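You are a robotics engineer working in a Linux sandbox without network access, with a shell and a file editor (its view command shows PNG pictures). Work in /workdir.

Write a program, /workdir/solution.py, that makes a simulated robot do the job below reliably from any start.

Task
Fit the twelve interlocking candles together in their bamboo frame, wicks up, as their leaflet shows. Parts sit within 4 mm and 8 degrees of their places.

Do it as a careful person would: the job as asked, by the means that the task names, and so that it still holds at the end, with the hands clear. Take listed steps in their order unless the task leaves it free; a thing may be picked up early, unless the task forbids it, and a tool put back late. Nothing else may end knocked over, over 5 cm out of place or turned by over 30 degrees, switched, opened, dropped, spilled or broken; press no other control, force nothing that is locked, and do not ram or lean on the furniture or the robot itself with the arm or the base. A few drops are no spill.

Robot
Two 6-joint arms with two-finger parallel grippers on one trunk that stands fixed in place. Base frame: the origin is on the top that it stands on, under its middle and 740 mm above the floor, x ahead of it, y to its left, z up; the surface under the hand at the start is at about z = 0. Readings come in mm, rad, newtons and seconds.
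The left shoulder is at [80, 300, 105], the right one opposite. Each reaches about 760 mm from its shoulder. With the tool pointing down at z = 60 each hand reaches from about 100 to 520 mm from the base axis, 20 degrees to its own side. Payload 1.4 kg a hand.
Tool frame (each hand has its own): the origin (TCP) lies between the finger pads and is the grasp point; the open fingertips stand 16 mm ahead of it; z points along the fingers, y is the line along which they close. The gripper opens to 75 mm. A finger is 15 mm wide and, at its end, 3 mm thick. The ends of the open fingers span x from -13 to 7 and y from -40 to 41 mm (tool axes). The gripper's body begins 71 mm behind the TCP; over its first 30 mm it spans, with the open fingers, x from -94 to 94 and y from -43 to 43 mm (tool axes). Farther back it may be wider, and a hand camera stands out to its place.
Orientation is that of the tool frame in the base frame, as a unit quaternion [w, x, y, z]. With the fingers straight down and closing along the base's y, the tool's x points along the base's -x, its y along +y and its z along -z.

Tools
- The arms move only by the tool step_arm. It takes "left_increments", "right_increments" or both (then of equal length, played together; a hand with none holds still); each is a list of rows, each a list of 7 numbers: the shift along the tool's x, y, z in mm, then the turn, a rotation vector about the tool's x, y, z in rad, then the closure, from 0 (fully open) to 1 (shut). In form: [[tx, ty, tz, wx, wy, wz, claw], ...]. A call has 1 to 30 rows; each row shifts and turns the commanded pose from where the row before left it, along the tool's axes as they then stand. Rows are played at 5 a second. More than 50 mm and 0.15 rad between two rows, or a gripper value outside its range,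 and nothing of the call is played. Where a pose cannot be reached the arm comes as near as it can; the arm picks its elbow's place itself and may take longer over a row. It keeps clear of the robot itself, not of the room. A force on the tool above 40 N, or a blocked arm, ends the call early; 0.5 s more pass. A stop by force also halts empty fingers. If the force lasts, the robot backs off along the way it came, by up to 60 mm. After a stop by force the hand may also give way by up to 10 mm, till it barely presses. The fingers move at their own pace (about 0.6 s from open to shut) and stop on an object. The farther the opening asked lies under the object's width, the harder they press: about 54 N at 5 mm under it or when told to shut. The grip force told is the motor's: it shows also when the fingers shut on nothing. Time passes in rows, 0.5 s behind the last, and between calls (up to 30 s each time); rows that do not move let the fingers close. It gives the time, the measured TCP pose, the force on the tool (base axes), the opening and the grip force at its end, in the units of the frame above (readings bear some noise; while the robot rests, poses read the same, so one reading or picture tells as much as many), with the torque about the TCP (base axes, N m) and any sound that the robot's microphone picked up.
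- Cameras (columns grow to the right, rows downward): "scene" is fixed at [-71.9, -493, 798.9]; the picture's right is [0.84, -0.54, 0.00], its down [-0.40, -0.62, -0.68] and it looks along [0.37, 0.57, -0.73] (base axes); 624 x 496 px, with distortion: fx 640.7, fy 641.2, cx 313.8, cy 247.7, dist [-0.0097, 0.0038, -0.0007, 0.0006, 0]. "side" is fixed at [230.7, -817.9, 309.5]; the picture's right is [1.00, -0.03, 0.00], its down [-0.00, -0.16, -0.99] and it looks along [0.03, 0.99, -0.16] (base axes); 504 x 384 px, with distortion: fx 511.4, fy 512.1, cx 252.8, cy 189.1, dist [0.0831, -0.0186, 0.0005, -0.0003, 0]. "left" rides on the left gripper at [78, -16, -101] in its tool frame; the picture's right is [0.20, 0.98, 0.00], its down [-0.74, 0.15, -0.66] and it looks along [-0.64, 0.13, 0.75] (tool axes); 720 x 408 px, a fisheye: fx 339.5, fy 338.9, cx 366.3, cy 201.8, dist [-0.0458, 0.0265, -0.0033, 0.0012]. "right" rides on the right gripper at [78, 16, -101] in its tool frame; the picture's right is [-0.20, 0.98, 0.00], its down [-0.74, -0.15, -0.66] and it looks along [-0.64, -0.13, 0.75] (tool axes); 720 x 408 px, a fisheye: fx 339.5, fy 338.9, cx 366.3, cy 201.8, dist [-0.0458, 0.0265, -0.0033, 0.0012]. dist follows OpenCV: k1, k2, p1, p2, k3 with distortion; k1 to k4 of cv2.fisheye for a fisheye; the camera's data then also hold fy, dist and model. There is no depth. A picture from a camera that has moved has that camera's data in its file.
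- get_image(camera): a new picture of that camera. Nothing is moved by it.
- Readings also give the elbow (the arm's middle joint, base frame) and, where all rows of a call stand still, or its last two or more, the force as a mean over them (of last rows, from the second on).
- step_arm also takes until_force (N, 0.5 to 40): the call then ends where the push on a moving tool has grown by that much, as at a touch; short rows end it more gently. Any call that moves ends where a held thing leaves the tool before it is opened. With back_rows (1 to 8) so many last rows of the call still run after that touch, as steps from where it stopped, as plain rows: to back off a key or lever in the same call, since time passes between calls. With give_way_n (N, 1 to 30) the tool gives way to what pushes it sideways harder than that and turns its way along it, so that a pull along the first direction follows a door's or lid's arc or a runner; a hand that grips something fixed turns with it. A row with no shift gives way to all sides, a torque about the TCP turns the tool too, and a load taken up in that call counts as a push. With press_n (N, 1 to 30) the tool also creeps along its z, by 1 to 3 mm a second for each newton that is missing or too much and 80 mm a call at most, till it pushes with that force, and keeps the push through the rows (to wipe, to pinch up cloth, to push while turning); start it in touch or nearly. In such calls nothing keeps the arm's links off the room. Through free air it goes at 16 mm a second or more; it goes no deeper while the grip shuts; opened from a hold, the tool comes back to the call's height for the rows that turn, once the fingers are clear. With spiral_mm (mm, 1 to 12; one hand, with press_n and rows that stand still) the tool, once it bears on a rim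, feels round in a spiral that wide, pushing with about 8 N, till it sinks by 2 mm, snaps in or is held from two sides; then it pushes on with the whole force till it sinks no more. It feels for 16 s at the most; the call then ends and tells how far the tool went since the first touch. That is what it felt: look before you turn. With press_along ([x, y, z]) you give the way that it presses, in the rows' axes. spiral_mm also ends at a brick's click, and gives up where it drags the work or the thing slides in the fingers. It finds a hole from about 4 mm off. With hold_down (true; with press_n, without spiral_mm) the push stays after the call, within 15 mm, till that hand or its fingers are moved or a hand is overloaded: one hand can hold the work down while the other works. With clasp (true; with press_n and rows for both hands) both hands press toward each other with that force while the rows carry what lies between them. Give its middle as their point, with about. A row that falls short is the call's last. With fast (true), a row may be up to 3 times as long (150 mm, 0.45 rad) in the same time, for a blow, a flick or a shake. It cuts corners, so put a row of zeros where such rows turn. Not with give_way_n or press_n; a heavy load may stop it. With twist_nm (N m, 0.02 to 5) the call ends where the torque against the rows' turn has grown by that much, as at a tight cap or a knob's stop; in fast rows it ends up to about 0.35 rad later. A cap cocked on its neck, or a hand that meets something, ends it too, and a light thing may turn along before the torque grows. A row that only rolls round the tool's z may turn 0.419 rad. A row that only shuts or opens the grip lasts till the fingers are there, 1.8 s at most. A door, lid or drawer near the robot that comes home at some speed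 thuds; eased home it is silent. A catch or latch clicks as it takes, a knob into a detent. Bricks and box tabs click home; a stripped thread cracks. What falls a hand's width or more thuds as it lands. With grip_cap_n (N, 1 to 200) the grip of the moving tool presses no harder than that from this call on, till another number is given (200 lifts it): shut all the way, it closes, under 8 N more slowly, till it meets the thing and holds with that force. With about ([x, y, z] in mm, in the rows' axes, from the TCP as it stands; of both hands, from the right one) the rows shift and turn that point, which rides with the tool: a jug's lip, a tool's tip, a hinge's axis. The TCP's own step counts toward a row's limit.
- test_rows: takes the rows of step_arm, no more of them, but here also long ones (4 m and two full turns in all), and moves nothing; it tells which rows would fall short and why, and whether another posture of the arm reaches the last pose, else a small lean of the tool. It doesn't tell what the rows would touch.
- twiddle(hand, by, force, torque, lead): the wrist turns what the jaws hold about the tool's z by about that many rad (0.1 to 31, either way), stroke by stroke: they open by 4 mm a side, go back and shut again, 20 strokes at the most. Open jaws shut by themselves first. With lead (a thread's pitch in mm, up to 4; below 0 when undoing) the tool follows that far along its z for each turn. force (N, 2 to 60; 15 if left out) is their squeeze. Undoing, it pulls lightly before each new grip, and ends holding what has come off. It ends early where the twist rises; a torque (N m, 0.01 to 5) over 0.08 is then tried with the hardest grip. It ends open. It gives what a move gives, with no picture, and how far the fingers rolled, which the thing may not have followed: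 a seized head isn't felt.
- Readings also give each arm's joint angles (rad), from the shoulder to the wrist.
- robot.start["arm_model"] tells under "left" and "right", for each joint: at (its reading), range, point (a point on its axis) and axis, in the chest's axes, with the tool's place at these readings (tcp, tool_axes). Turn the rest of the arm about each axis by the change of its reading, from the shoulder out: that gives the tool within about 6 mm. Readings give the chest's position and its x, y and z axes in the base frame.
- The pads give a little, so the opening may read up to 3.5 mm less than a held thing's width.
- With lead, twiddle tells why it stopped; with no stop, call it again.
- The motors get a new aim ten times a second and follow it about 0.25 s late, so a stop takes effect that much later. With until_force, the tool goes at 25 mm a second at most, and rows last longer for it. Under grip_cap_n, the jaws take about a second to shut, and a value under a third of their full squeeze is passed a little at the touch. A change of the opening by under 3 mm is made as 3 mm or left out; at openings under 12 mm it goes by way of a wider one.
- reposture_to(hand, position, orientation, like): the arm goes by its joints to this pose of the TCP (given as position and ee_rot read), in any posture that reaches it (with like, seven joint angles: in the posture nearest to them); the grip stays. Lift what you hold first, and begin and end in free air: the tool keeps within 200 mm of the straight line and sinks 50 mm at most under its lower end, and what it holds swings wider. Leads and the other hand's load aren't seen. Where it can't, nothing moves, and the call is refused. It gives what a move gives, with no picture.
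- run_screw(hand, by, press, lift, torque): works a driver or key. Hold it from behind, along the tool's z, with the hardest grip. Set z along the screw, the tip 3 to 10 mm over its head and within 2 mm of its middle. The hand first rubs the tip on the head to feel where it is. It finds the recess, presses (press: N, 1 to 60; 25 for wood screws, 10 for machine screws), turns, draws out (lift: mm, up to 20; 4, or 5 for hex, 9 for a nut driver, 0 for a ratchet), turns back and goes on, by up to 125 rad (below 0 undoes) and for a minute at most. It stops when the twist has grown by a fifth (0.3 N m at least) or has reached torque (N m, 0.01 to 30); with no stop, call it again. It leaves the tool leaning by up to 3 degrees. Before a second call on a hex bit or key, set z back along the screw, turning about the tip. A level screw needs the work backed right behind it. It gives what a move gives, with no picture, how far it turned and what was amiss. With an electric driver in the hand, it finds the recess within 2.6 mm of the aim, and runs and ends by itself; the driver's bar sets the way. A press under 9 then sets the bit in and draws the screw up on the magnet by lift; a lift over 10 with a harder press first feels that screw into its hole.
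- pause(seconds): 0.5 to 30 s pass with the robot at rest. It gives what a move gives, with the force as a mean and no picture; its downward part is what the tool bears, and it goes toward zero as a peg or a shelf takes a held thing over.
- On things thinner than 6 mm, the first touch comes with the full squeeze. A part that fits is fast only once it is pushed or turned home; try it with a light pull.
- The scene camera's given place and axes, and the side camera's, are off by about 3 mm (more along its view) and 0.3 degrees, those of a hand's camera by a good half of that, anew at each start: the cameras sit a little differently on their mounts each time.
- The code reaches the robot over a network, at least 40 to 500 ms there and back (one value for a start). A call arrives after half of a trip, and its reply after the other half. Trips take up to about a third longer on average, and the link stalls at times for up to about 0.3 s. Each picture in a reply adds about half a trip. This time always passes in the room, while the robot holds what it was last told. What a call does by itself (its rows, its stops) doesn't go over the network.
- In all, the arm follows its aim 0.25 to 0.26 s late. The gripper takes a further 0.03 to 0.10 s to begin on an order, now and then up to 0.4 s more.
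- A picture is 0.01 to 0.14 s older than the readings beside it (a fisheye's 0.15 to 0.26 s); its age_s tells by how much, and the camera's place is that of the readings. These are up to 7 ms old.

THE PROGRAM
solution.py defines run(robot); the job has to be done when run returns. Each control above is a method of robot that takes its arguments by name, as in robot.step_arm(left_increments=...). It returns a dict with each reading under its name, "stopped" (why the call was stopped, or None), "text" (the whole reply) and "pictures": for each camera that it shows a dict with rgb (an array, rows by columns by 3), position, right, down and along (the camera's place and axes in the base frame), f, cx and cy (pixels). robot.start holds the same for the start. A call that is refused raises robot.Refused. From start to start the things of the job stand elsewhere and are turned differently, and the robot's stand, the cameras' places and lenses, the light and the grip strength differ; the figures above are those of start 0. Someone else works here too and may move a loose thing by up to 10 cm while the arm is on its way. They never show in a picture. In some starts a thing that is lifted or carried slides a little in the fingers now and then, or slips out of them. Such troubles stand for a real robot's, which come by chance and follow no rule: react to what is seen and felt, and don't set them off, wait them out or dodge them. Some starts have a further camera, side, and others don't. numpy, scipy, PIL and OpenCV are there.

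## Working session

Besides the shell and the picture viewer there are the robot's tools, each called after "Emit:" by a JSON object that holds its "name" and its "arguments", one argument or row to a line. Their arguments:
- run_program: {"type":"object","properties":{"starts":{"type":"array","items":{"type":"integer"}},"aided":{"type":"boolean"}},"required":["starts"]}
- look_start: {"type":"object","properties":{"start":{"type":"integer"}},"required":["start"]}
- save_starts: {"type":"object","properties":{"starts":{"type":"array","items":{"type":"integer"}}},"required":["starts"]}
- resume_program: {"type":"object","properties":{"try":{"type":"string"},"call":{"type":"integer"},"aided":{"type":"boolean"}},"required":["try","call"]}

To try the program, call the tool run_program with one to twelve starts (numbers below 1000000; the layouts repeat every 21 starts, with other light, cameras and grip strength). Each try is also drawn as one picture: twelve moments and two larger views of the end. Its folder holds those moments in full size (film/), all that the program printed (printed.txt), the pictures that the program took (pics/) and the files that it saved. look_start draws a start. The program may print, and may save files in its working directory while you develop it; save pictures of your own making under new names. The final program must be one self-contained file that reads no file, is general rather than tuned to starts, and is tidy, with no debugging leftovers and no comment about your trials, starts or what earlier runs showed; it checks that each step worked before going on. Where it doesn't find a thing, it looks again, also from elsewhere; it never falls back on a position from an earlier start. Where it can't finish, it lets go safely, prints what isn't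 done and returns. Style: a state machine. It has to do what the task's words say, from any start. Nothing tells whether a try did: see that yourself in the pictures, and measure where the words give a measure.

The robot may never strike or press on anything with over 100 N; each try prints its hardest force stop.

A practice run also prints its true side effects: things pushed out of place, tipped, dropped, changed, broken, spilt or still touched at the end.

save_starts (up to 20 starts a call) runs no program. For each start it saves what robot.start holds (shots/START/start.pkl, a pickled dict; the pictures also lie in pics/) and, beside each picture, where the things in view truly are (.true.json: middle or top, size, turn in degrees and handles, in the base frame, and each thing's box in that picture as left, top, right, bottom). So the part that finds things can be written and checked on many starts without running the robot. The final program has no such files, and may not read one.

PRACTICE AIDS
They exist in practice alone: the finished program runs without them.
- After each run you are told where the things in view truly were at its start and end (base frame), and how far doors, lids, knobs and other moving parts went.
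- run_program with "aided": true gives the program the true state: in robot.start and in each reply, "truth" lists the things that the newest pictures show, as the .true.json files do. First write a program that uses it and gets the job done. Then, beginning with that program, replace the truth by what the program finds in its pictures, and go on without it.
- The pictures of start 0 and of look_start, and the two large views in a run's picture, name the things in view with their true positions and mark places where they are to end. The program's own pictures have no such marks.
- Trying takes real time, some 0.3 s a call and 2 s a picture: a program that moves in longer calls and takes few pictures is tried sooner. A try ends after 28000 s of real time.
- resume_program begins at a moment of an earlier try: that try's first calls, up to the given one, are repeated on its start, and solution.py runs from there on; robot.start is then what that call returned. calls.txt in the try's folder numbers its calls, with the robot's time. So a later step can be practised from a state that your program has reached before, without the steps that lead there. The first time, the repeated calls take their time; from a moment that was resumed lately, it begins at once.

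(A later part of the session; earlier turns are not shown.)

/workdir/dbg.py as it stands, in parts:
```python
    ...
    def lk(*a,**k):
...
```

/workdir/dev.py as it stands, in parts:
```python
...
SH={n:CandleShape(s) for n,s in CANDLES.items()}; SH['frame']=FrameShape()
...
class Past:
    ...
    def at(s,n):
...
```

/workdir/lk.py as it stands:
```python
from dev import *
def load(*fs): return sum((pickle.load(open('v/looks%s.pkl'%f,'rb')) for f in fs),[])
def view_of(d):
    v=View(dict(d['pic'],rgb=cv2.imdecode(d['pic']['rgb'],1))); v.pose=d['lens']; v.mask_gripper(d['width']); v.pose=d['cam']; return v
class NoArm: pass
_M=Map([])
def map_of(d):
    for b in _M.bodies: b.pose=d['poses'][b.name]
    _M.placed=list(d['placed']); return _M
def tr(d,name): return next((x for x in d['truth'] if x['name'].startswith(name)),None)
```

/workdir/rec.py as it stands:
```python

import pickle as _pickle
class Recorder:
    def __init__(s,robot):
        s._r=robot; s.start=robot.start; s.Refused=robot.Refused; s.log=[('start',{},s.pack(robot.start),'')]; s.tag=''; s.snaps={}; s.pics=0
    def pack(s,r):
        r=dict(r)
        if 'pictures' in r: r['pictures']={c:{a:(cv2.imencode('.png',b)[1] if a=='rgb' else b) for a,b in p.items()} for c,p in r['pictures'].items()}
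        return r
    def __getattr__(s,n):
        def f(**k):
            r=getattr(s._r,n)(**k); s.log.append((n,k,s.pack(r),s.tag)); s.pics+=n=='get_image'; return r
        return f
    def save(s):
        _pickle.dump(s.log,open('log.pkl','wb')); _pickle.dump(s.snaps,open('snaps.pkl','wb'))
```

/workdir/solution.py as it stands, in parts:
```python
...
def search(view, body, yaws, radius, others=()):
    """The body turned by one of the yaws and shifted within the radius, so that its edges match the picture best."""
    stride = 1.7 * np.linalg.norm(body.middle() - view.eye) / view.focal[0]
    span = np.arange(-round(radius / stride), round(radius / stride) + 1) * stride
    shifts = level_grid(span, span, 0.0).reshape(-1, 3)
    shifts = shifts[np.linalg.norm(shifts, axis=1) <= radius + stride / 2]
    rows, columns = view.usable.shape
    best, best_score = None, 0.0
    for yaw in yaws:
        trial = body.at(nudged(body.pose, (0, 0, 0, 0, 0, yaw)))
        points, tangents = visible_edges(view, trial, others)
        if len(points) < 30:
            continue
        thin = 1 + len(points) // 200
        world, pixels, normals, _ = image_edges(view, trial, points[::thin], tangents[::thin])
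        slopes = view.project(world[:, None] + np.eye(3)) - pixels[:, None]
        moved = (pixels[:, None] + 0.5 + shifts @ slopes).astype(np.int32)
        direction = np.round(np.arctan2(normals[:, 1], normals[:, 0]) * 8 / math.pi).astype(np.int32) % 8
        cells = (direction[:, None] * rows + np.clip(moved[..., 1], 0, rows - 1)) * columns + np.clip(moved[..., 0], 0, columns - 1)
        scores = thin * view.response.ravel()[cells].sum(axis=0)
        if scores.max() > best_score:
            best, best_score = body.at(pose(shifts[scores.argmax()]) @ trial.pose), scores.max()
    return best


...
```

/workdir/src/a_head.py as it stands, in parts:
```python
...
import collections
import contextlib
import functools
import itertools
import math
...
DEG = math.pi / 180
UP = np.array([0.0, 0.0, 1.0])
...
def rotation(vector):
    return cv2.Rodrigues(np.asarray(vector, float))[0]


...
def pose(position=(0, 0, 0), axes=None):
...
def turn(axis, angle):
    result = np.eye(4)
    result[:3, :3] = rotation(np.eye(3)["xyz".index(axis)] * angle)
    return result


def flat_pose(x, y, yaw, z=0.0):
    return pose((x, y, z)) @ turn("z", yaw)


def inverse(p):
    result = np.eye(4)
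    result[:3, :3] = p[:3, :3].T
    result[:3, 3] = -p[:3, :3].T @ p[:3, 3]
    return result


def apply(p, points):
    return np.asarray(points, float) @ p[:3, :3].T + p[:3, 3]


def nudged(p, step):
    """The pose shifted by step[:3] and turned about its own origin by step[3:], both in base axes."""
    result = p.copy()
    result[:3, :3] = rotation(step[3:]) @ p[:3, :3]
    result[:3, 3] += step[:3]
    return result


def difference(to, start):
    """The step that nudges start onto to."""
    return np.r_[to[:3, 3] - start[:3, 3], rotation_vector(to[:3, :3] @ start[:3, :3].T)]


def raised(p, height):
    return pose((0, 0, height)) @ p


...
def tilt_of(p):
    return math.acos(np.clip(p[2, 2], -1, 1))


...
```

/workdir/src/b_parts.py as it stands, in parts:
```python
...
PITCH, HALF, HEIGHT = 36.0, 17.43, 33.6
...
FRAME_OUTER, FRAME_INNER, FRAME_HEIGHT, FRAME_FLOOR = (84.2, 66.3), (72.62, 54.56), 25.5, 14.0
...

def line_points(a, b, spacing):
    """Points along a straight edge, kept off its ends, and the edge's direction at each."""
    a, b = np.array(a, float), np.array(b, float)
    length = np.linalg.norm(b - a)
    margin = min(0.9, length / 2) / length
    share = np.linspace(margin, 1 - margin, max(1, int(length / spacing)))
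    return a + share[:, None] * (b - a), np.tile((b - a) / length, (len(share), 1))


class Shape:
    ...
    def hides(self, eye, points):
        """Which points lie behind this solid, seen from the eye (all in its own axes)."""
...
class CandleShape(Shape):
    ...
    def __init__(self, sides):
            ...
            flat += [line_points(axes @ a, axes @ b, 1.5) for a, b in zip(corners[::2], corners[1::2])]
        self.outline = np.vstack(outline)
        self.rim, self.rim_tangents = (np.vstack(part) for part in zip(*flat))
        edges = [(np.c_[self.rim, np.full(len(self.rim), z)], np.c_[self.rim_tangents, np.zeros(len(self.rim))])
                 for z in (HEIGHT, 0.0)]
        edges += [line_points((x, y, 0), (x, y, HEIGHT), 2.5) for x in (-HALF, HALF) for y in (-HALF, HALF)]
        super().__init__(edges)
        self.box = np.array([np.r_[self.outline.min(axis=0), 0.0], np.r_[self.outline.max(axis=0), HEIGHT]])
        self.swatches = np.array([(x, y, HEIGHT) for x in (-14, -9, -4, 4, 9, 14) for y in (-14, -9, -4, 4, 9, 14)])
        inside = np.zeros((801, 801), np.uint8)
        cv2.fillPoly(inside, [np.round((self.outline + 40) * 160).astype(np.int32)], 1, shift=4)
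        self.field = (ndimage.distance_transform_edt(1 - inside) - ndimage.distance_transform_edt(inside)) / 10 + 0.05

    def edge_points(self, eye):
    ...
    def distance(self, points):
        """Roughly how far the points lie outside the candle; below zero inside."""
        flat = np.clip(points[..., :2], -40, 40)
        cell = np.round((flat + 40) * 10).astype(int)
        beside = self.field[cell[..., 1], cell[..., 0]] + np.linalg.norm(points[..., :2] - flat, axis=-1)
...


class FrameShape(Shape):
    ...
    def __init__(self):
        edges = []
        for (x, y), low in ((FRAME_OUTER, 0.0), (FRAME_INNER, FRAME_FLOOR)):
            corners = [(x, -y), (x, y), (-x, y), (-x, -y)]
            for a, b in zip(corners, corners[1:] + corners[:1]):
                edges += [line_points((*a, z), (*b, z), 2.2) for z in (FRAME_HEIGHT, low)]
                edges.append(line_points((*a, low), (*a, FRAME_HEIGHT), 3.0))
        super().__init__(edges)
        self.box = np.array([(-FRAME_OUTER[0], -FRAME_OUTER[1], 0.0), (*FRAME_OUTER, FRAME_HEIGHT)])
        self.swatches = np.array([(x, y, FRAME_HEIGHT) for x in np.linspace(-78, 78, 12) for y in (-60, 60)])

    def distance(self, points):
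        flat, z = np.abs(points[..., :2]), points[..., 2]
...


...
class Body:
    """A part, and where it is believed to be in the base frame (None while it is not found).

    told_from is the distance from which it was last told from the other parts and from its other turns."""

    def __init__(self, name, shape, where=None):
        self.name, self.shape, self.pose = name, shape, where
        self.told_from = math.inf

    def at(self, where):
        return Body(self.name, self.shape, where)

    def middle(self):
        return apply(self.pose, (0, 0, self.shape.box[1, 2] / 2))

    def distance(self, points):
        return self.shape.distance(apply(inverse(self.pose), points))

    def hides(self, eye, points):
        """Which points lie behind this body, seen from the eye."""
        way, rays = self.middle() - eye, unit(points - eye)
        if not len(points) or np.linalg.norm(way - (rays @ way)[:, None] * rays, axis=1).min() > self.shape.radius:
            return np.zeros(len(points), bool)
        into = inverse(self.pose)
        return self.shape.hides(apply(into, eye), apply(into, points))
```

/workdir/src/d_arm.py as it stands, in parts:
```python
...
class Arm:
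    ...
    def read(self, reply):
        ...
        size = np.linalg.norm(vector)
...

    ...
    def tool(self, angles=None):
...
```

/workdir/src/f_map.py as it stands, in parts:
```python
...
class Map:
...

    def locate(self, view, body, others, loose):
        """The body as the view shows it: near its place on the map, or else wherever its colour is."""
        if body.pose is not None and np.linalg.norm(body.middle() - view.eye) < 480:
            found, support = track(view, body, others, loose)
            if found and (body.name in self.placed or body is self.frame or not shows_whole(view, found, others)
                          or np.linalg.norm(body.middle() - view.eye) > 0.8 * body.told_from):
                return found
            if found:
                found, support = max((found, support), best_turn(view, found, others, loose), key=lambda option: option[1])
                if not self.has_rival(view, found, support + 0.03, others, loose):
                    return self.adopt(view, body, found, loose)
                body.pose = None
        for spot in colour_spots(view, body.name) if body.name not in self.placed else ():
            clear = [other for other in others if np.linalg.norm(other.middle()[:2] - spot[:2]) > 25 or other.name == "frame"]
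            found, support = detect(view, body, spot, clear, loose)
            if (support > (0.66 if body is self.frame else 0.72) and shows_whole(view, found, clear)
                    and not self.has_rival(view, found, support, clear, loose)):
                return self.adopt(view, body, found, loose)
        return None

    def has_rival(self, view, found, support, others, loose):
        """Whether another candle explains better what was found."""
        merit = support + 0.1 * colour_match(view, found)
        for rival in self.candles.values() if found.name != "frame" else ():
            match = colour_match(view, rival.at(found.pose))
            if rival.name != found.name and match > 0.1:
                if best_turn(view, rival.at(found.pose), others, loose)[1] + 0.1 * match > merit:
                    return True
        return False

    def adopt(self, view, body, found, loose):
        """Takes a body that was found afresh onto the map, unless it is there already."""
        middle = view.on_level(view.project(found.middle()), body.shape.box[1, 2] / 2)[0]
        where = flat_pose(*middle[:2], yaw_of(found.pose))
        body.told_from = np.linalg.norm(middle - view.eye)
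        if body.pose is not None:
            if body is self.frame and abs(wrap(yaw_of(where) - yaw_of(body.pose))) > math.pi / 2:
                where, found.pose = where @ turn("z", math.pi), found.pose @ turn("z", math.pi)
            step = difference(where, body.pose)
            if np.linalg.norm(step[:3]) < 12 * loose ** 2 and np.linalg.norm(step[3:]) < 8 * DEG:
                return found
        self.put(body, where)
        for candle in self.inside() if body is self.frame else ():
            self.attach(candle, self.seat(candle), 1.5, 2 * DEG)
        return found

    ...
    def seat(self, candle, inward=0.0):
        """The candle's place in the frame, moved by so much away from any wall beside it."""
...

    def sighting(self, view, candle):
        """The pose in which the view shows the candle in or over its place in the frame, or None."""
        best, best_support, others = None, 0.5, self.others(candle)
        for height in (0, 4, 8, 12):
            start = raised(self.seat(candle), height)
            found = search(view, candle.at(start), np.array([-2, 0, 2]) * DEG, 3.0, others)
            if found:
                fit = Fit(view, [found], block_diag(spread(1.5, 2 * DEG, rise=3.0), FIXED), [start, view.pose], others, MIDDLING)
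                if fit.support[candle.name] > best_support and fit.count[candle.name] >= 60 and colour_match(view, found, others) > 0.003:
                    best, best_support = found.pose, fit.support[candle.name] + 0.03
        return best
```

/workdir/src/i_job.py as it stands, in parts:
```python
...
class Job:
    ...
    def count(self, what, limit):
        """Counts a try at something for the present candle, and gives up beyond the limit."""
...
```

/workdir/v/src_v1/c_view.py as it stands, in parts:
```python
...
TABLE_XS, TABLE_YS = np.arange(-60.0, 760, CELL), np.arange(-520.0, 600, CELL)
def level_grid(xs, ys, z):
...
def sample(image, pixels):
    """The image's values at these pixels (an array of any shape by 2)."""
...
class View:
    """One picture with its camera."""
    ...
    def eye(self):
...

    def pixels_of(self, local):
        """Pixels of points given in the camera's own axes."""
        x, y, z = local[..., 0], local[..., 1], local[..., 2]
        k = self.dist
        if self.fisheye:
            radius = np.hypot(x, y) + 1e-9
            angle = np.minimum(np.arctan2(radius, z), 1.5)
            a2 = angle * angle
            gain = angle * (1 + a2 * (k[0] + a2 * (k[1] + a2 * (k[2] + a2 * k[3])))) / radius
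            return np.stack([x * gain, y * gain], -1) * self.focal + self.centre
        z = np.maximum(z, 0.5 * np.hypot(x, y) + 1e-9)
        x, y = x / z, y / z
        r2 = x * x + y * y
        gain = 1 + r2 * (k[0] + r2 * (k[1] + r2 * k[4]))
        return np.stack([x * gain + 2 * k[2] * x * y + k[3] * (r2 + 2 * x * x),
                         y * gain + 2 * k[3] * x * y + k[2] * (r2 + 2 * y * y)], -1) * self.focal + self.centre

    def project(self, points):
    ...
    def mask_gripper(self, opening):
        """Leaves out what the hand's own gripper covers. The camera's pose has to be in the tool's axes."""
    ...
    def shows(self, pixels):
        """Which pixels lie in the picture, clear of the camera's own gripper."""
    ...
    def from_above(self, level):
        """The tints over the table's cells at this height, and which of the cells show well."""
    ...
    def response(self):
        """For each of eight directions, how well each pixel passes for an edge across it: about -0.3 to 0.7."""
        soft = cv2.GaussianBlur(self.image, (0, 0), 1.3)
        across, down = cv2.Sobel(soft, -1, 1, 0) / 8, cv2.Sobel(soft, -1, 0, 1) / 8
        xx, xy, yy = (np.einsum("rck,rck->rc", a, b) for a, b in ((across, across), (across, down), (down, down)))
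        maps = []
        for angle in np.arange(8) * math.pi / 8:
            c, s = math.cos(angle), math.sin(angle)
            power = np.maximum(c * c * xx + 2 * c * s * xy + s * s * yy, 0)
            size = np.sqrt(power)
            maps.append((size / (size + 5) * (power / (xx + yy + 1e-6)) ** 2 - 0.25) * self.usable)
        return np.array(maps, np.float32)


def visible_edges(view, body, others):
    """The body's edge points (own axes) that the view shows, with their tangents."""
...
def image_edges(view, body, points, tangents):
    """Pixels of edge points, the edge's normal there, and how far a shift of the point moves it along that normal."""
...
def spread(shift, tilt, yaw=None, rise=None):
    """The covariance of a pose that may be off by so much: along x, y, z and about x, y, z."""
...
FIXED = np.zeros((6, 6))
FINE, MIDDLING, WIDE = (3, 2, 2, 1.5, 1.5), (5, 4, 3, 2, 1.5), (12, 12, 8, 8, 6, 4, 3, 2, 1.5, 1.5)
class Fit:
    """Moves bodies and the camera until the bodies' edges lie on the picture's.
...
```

```bash
cd /workdir && cp -r src v/src_v2
cat > src/e_find.py <<'E'


# ---------------------------------------------------------------- finding parts in a picture

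# Each part's colour against the table's, as View.tint tells it.
COLOURS = {
    "yellow": (-0.2, 0.27, -0.78), "white": (0.22, 0.08, 0.03), "grey": (-0.38, 0.01, 0.15), "purple": (-0.15, 0.28, 0.22),
    "teal": (-0.25, -0.44, 0.37), "pink": (0.0, 0.36, -0.02), "green": (-0.5, -0.07, -0.33), "orange": (-0.3, 0.53, -0.66),
    "blue": (-0.35, -0.16, 0.56), "brown": (-0.64, 0.32, -0.26), "red": (-0.55, 0.75, -0.32), "black": (-0.92, 0.08, 0.08),
    "frame": (-0.33, 0.31, -0.46),
}
SHADE = np.array([-1.0, 0.05, -0.2], np.float32)
BLOCK = CandleShape([(0, 0.0)] * 4)


class Match(collections.namedtuple("Match", "body support count")):
    """A body fitted to a picture, the share of its visible edge points that lie on an edge there, and their number."""

    @property
    def evidence(self):
        return self.count * (self.support - 0.45)


NO_MATCH = Match(None, 0.0, 1000)


def best_match(matches):
    return max([NO_MATCH, *matches], key=lambda match: match.evidence)


def likeness(tint, name, shade=0.0):
    """How well these colours pass for the part's, 0 to 1. They may be darker by the shade, and glare pales them."""
    colour = np.array(COLOURS[name], np.float32)
    off, depth = tint - colour, np.linalg.norm(colour[1:])
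    off = off - np.clip(-off[..., :1], 0.0, shade) * SHADE * (1, *[min(1.0, 1.1 + colour[0])] * 2)
    along = off[..., 1:] @ colour[1:] / depth
    across = (off[..., 1] * colour[2] - off[..., 2] * colour[1]) / depth
    return np.exp(-0.5 * ((off[..., 0] / 0.33) ** 2 + (along / (0.03 + 0.26 * depth)) ** 2 + (across / (0.04 + 0.09 * depth)) ** 2))


def is_table(tint):
    return (np.abs(tint[..., 0] + 0.15) < 0.65) & (np.abs(tint[..., 1] + 0.015) < 0.06) & (np.abs(tint[..., 2] + 0.02) < 0.14)


def in_sight(view, points, bodies):
    """Which points the view shows, with none of the bodies in front of them."""
    keep = view.shows(view.project(points))
    for body in bodies:
        keep[keep] = ~body.hides(view.eye, points[keep])
    return keep


def colour_match(view, body, others=()):
    """How well what shows of the body's upper faces has its colour, 0 to 1; undecided if too little of them shows."""
    points = apply(body.pose, body.shape.swatches[body.shape.swatch_normals @ body.pose[2, :3] > 0.55])
    points = points[in_sight(view, points, [body, *others])]
    if len(points) < 5:
        return 0.11
    return float(np.percentile(likeness(sample(view.tint, view.project(points)), body.name, 0.6), 65))


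def shows_whole(view, body, others=()):
    """Whether enough of the body shows to tell it from others, and its turn: of a candle, the whole top."""
    return in_sight(view, apply(body.pose, body.shape.top), others).mean() > (0.5 if body.name == "frame" else 0.94)


def slide(view, body, radius, others=(), plane=np.eye(3)[:2]):
    """How well the body's edges match the picture at best when it is shifted in a plane within the radius, and the body there."""
    points, tangents = visible_edges(view, body, others)
    if len(points) < 30:
        return 0.0, None
    stride = 1.7 * np.linalg.norm(body.middle() - view.eye) / view.focal[0]
    span = np.arange(-round(radius / stride), round(radius / stride) + 1) * stride
    shifts = level_grid(span, span, 0.0).reshape(-1, 3)[:, :2] @ plane
    shifts = shifts[np.linalg.norm(shifts, axis=1) <= radius + stride / 2]
    rows, columns = view.usable.shape
    thin = 1 + len(points) // 200
    world, pixels, normals, _ = image_edges(view, body, points[::thin], tangents[::thin])
    slopes = view.project(world[:, None] + np.eye(3)) - pixels[:, None]
    moved = (pixels[:, None] + 0.5 + shifts @ slopes).astype(np.int32)
    direction = np.round(np.arctan2(normals[:, 1], normals[:, 0]) * 8 / math.pi).astype(np.int32) % 8
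    cells = (direction[:, None] * rows + np.clip(moved[..., 1], 0, rows - 1)) * columns + np.clip(moved[..., 0], 0, columns - 1)
    scores = thin * view.response.ravel()[cells].sum(axis=0)
    return scores.max(), body.at(pose(shifts[scores.argmax()]) @ body.pose)


def search(view, body, yaws, radius, others=()):
    """The body turned by one of the yaws and shifted within the radius, so that its edges match the picture best."""
    slides = [slide(view, body.at(nudged(body.pose, (0, 0, 0, 0, 0, yaw))), radius, others) for yaw in yaws]
    return max([(0.0, None), *slides], key=lambda option: option[0])[1]


def fitted(view, body, covariance, others=(), prior=None, reaches=MIDDLING):
    """The match of the body alone, from near where it is."""
    found = body.at(body.pose)
    fit = Fit(view, [found], block_diag(covariance, FIXED), [body.pose if prior is None else prior, view.pose], others, reaches)
    return Match(found, fit.support[body.name], fit.count[body.name])


def confirm(view, body, others=(), loose=1.0, least=0.1):
    """The match of a body that rests near where it is, if it has at least so much of its colour."""
    match = body and fitted(view, body, spread(4.0, 1.5 * DEG * loose, 5 * DEG, 4.0 * loose), others)
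    return match if match and colour_match(view, match.body, others) > least else NO_MATCH


def track(view, body, others=(), loose=1.0):
    """The match of the body near its expected pose."""
    best = NO_MATCH
    for radius in (0.0, 9.0 * min(loose, 2.0)):
        start = search(view, body, np.array([-5, 0, 5]) * DEG, radius, others) if radius else body
        match = confirm(view, start, others, loose, 0.003)
        if match.support > max(best.support + 0.03, 0.7 - 0.15 * min(match.count / 150, 1)) and match.count >= 60:
            best = match
        if best.support > 0.8:
            break
    return best


def colour_spots(view, name, apart=True):
    """Places where the picture has a big enough patch of the part's colour, best first; if apart, with table round it."""
    size, level = (21, FRAME_HEIGHT) if name == "frame" else (7, HEIGHT)
    tint, shown = view.from_above(level)
    like = likeness(tint, name) * shown
    share = cv2.blur(like, (size, size))
    merit = np.where(share > 0.22, 2 + share - cv2.blur(like, (3 * size, 3 * size)), 0.0)
    if apart:
        bare = cv2.blur(np.float32(is_table(tint) & shown), (3 * size + 2, 3 * size + 2))
        merit = np.where(bare > 0.18, merit + 0.5 * bare * (merit > 0), 0.0)
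    spots = []
    while len(spots) < 3 and merit.max() > 0:
        i, j = np.unravel_index(merit.argmax(), merit.shape)
        spots.append(np.array([TABLE_XS[i], TABLE_YS[j], level]))
        merit[np.hypot(TABLE_XS[:, None] - TABLE_XS[i], TABLE_YS - TABLE_YS[j]) < 6 * size] = 0
    return spots


def best_turn(view, body, others=(), loose=1.0):
    """The best match among the body's quarter turns on the spot."""
    angles, radius = ([0], 8.0) if body.name == "frame" else ([0, 90, 180, 270], 3.0)
    matches = [confirm(view, search(view, body, (angle + np.array([-4, 0, 4])) * DEG, radius, others), others, loose) for angle in angles]
    return best_match(match for match in matches if match.count >= 100)


def detect(view, body, spot, others=(), loose=1.0):
    """The match of the body standing upright near the spot, turned in any way."""
    yaws, radius = (np.arange(0, 180, 4), 55.0) if body.name == "frame" else (np.arange(0, 360, 7.5), 18.0)
    rough = search(view, body.at(flat_pose(*spot[:2], 0.0)), yaws * DEG, radius, others)
    return best_turn(view, rough, others, loose) if rough else NO_MATCH


def wick_sign(view, candle, height, others):
    """+1 if something small stands out at this height on the candle's axis, -1 if not, 0 if that place doesn't show."""
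    centre = apply(candle.pose, [height * UP])
    if not in_sight(view, centre + level_grid((-2, 2), (-2, 2), 0.0).reshape(-1, 3), [candle, *others]).all():
        return 0.0
    pixels = level_grid(*[np.arange(-6, 6.1, 0.5)] * 2, 0.0)[..., :2] * view.focal / np.linalg.norm(centre - view.eye)
    patch = np.log(sample(view.image, view.project(centre) + pixels).mean(axis=-1) + 10).astype(np.float32)
    specks = [np.abs(cv2.morphologyEx(patch, kind, np.ones((7, 7)))) for kind in (cv2.MORPH_TOPHAT, cv2.MORPH_BLACKHAT)]
    return float(np.clip(np.max(specks, axis=0)[7:18, 7:18].max() / 0.06 - 2, -1, 1))


def best_face(view, candle, others):
    """The best match among the 24 ways in which the candle can fill the block that it does now."""
    options = [(-math.inf, NO_MATCH)]
    for turned in BLOCK_TURNS:
        match = fitted(view, candle.at(about_middle(candle.pose, turned)), spread(2.0, 4 * DEG), others)
        wick = wick_sign(view, match.body, HEIGHT + 2.5, others) - wick_sign(view, match.body, -2.5, others)
        options.append((match.evidence + 8 * wick, match))
    return max(options, key=lambda option: option[0])[1]


def detect_tumbled(view, candle, middle, others):
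    """The match of the candle lying in any way with its middle near this one. First a plain block is looked for."""
    small, block = view.shrunk(np.linalg.norm(middle - view.eye) / view.focal[0]), Body(candle.name, BLOCK)
    near = [other for other in others if other.distance(middle) < 70]
    slides = [slide(small, block.at(about_middle(pose(middle - HEIGHT / 2 * UP), turned)), 24.0, near) for turned in BLOCK_TUMBLES]
    matches = []
    for _, rough in sorted((option for option in slides if option[1]), key=lambda option: -option[0]):
        if len(matches) < 12 and all(other.distance(rough.middle()) > 6 for other in near) and colour_match(view, rough, near) > 0.05:
            matches.append(fitted(view, rough, spread(6.0, 6 * DEG), near, reaches=WIDE))
    block = best_match(matches).body
    match = best_face(view, candle.at(block.pose), near) if block else NO_MATCH
    return match if match.body and colour_match(view, match.body, near) > 0.12 else NO_MATCH


def grain_side(view, frame):
    """Above zero if the dark streak in the frame's floor lies on the side of its +y, below zero if on the other."""
    floor = apply(frame.pose, level_grid(np.arange(-55, 56), (-26, -17, -9, 9, 17, 26), FRAME_FLOOR))
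    pixels = view.project(floor)
    tint = sample(view.tint, pixels)
    rows = (view.shows(pixels) & (likeness(tint, "frame") > 0.1)).all(axis=1)
    return float((tint[rows, :, 0] @ (-1, 2, -1, 1, -2, 1)).sum() / np.linalg.norm(frame.middle() - view.eye))


def find_held(view, candle, tool, hold):
    """The pose in the tool's axes of the candle between the fingers, which may have slid from this hold; or None."""
    axes, hold = block_diag(tool[:3, :3], tool[:3, :3]), between_pads(hold)
    covariance = axes @ np.diag([1.2, 0.3, 1.2, 0.25 * DEG, 0.7 * DEG, 0.25 * DEG]) ** 2 @ axes.T
    matches = [fitted(view, candle.at(tool @ hold), covariance)]
    for swing in np.arange(-24, 25, 3) * DEG if matches[0].support < 0.72 else ():
        rough = slide(view, candle.at(tool @ pose(10 * UP) @ turn("y", swing) @ pose(-10 * UP) @ hold), 12.0, plane=tool[:3, 0:3:2].T)[1]
        matches += [fitted(view, rough, covariance)] if rough else []
    best = best_match(matches)
    if matches[0].support > 0.5 and best.evidence < matches[0].evidence + 8:
        return inverse(tool) @ matches[0].body.pose
    return inverse(tool) @ best.body.pose if best.support > 0.62 else None


def between_pads(hold):
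    """The nearest pose, in the tool's axes, that a candle can have when the pads press on two of its sides."""
    across = np.abs(hold[1, :3]).argmax()
    axes = hold[:3, :3].copy()
    axes[1, :] = axes[:, across] = 0.0
    axes[1, across] = np.sign(hold[1, across])
    result = pose(hold[:3, 3], axes)
    result[1, 3] -= apply(result, (0, 0, HEIGHT / 2))[1]
    return result
E
python3 - <<'E'
def sub(f,a,b,n=1):
    s=open(f).read(); assert s.count(a)>=1,(f,a); open(f,'w').write(s.replace(a,b,n))
f='src/b_parts.py'
sub(f,'''def line_points(a, b, spacing):''','''def about_middle(p, turned):
    """A candle's pose after it is turned about its middle, in its own axes."""
    return p @ pose(HEIGHT / 2 * UP) @ turned @ pose(-HEIGHT / 2 * UP)


# The turns that take a block onto itself, and turns that with these come within some degrees of every other.
BLOCK_TURNS = [face @ turn("z", quarter * math.pi / 2) for quarter in range(4) for face in
               [*(turn("x", side * math.pi / 2) for side in range(4)), turn("y", math.pi / 2), turn("y", -math.pi / 2)]]
BLOCK_TUMBLES = [pose(axes=rotation(np.array([x, y, 0]) * DEG)) @ turn("z", spin * DEG)
                 for x in range(-44, 45, 11) for y in range(-44, 45, 11) if math.hypot(x, y) < 48 for spin in range(0, 90, 10)]


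def line_points(a, b, spacing):''')
sub(f,'''        self.swatches = np.array([(x, y, HEIGHT) for x in (-14, -9, -4, 4, 9, 14) for y in (-14, -9, -4, 4, 9, 14)])
''','''        face = np.array([(x, y, HEIGHT) for x in (-14, -9, -4, 4, 9, 14) for y in (-14, -9, -4, 4, 9, 14)])
        self.swatches = np.vstack([apply(about_middle(np.eye(4), turned), face + UP * (HALF - HEIGHT / 2) * (abs(turned[2, 2]) < 0.5))
                                   for turned in BLOCK_TURNS[:6]])
        self.swatch_normals = np.repeat([turned[:3, 2] for turned in BLOCK_TURNS[:6]], len(face), axis=0)
''')
sub(f,'''        self.field = (ndimage.distance_transform_edt(1 - inside) - ndimage.distance_transform_edt(inside)) / 10 + 0.05
''','''        self.field = np.float32((ndimage.distance_transform_edt(1 - inside) - ndimage.distance_transform_edt(inside)) / 10 + 0.05)
''')
sub(f,'''for y in (-60, 60)])
''','''for y in (-60, 60)])
        self.swatch_normals = np.tile(UP, (len(self.swatches), 1))
''')
sub(f,'''    told_from is the distance from which it was last told from the other parts and from its other turns."""''','''    told_from is the distance from which it was last told from the other parts and from its other turns.
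    A tumbled candle may lie in any way; the others stand upright."""''')
sub(f,'''        self.told_from = math.inf
''','''        self.told_from, self.tumbled = math.inf, False
''')
f='src/c_view.py'
sub(f,'''    def pixels_of(self, local):''','''    def shrunk(self, scale):
        """The same view with the picture's size scaled down by this factor."""
        small, scale = copy.copy(self), min(scale, 1.0)
        vars(small).pop("response", None)
        small.image = cv2.resize(self.image, None, fx=scale, fy=scale, interpolation=cv2.INTER_AREA)
        small.usable = cv2.resize(self.usable, small.image.shape[1::-1], interpolation=cv2.INTER_NEAREST)
        small.focal, small.centre = self.focal * scale, (self.centre + 0.5) * scale - 0.5
        return small

    def pixels_of(self, local):''')
sub(f,"        return np.array(maps, np.float32)","        return np.array(maps, np.float16)")
sub('src/e_find.py',"view.response.ravel()[cells].sum(axis=0)","view.response.ravel()[cells].sum(axis=0, dtype=np.float32)")
sub('src/a_head.py','import contextlib\n','import contextlib\nimport copy\n')
f='src/f_map.py'
s=open(f).read(); a=s.index('    def locate('); b=s.index('    def adopt(')
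s=s[:a]+'''    def locate(self, view, body, others, loose):
        """The body as the view shows it: near its place on the map, or else wherever its colour is."""
        unsettled = body.name not in self.placed and not body.tumbled
        if body.pose is not None and np.linalg.norm(body.middle() - view.eye) < 480:
            match = track(view, body, others, loose)
            if match.body and (not unsettled or body is self.frame or not shows_whole(view, match.body, others)
                               or np.linalg.norm(body.middle() - view.eye) > 0.8 * body.told_from):
                return match.body
            if match.body:
                turned = best_turn(view, match.body, others, loose)
                match = turned if turned.evidence > match.evidence + 2 else match
                if not self.has_rival(view, match, 6.0, others, loose):
                    return self.adopt(view, body, match.body, loose)
                body.pose = None
        for spot in colour_spots(view, body.name) if unsettled else ():
            clear = [other for other in others if np.linalg.norm(other.middle()[:2] - spot[:2]) > 25 or other.name == "frame"]
            match = detect(view, body, spot, clear, loose)
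            if (match.support > (0.66 if body is self.frame else 0.72) and shows_whole(view, match.body, clear)
                    and not self.has_rival(view, match, 0.0, clear, loose)):
                return self.adopt(view, body, match.body, loose)
        return None

    def has_rival(self, view, match, lead, others, loose):
        """Whether another loose candle explains what was found better, by more than the lead."""
        merit = match.evidence + 20 * colour_match(view, match.body) + lead
        for rival in self.candles.values() if match.body.name != "frame" else ():
            colour = colour_match(view, rival.at(match.body.pose))
            if rival.name not in [match.body.name, *self.placed] and colour > 0.1:
                if best_turn(view, rival.at(match.body.pose), others, loose).evidence + 20 * colour > merit:
                    return True
        return False

'''+s[b:]
a=s.index('    def sighting(')
s=s[:a]+'''    def sighting(self, view, candle):
        """The pose in which the view shows the candle upright in or over its place in the frame, or None."""
        best, others = NO_MATCH, self.others(candle)
        for height in (0, 4, 8, 12):
            start = raised(self.seat(candle), height)
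            rough = search(view, candle.at(start), np.array([-2, 0, 2]) * DEG, 3.0, others)
            match = fitted(view, rough, spread(1.5, 2 * DEG, rise=3.0), others, start) if rough else NO_MATCH
            if match.support > max(best.support + 0.03, 0.63) and match.count >= 80 and colour_match(view, match.body, others) > 0.15:
                best = match
        return best.body and best.body.pose
'''
open(f,'w').write(s)
E
cat > t31.py <<'E'
from dev import *
import time
D=pickle.load(open('v/held.pkl','rb'))
def view_of(d):
    v=View(dict(d['pic'],rgb=cv2.imdecode(d['pic']['rgb'],1))); v.pose=d['lens']; v.mask_gripper(d['width']); v.pose=d['tool']@d['lens']; return v
if __name__=='__main__':
  t0=time.time()
  for d in D:
    v=view_of(d); c=Body(d['name'],SH[d['name']]); h=find_held(v,c,d['tool'],d['hold']); t=d['truth']['tilt'] if d['truth'] else -1
    if h is None: print(d['run'],d['n'],d['tag'],d['name'],'true',t,None); continue
    e=tilt_of(d['tool']@h)/DEG; df=difference(h,d['hold'])
    if abs(e-t)>2.2 or np.abs(df[:3]).max()>3: print(d['run'],d['n'],d['tag'],d['name'],'true',t,'est %.1f'%e,df[:3],df[4]/DEG)
  print(time.time()-t0)
E
export OMP_NUM_THREADS=1 OPENBLAS_NUM_THREADS=1; python3 t31.py
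```

```text
014_start12 154 set_down green true 13 est 16.0 [ 8.6  -0.15  1.07] 5.716081484899341
014_start13 32 set_down yellow true 3 est 9.1 [-0.53  0.16 -2.09] -4.530746441091019
014_start13 62 set_down white true 0 None
014_start13 176 set_down green true 5 est 8.3 [ 5.55  0.33 -0.48] 3.8761108010512193
014_start13 276 set_down black true 8 None
014_start2 171 set_down orange true 12 est 15.4 [ 0.9  -0.02 -0.54] -0.020317788930342764
014_start4 159 set_down pink true 5 est 8.9 [ 2.46  0.11 -0.44] -3.0934170600088615
014_start8 32 set_down yellow true 13 est 16.1 [11.48  0.01  1.61] 6.664710500513403
015_start22 51 align white true 0 est 0.2 [-2.96 -0.33 -3.46] 0.3575941736751159
015_start22 53 align white true 10 est 10.0 [ 3.27  0.15 -3.42] 9.900781991261681
015_start24 143 set_down green true 1 None
015_start24 258 align red true 7 est 6.3 [-1.99 -0.11  5.06] -6.241978260394659
015_start28 32 set_down yellow true 0 None
015_start30 243 set_down black true 10 None
015_start32 143 align grey true 5 est 4.9 [ 2.85 -0.27 -6.21] 1.6752141042217903
015_start32 165 align grey true 4 est 4.4 [ 3.06 -0.23 -5.13] 2.422382803534959
015_start32 187 set_down grey true 5 None
015_start32 219 set_down purple true 4 est 7.4 [0.36 0.06 0.71] 0.8059203648208599
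015_start32 266 set_down pink true 3 None
015_start35 232 set_down red true 9 None
015_start35 260 set_down black true 3 est 7.4 [0.83 0.43 0.41] -0.5777087320041103
16.981131553649902
```

```bash
cd /workdir && wc -l src/*.py && cat mk.sh && ls runs | tail -30
```

```text
    98 src/a_head.py
   209 src/b_parts.py
   234 src/c_view.py
   280 src/d_arm.py
   217 src/e_find.py
   218 src/f_map.py
    53 src/g_room.py
   266 src/h_plan.py
   449 src/i_job.py
  2024 total
#!/bin/bash
# mk.sh exp.py : library parts + recorder + experiment -> solution.py
cat src/[a-y]_*.py rec.py $1 > solution.py; python3 -m py_compile solution.py
013_start11
013_start12
013_start13
013_start14
013_start15
013_start16
013_start17
013_start18
013_start19
013_start20
014_start0
014_start12
014_start13
014_start16
014_start2
014_start4
014_start6
014_start8
015_start21
015_start22
015_start24
015_start26
015_start28
015_start30
015_start31
015_start32
015_start35
015_start36
015_start38
015_start39
```

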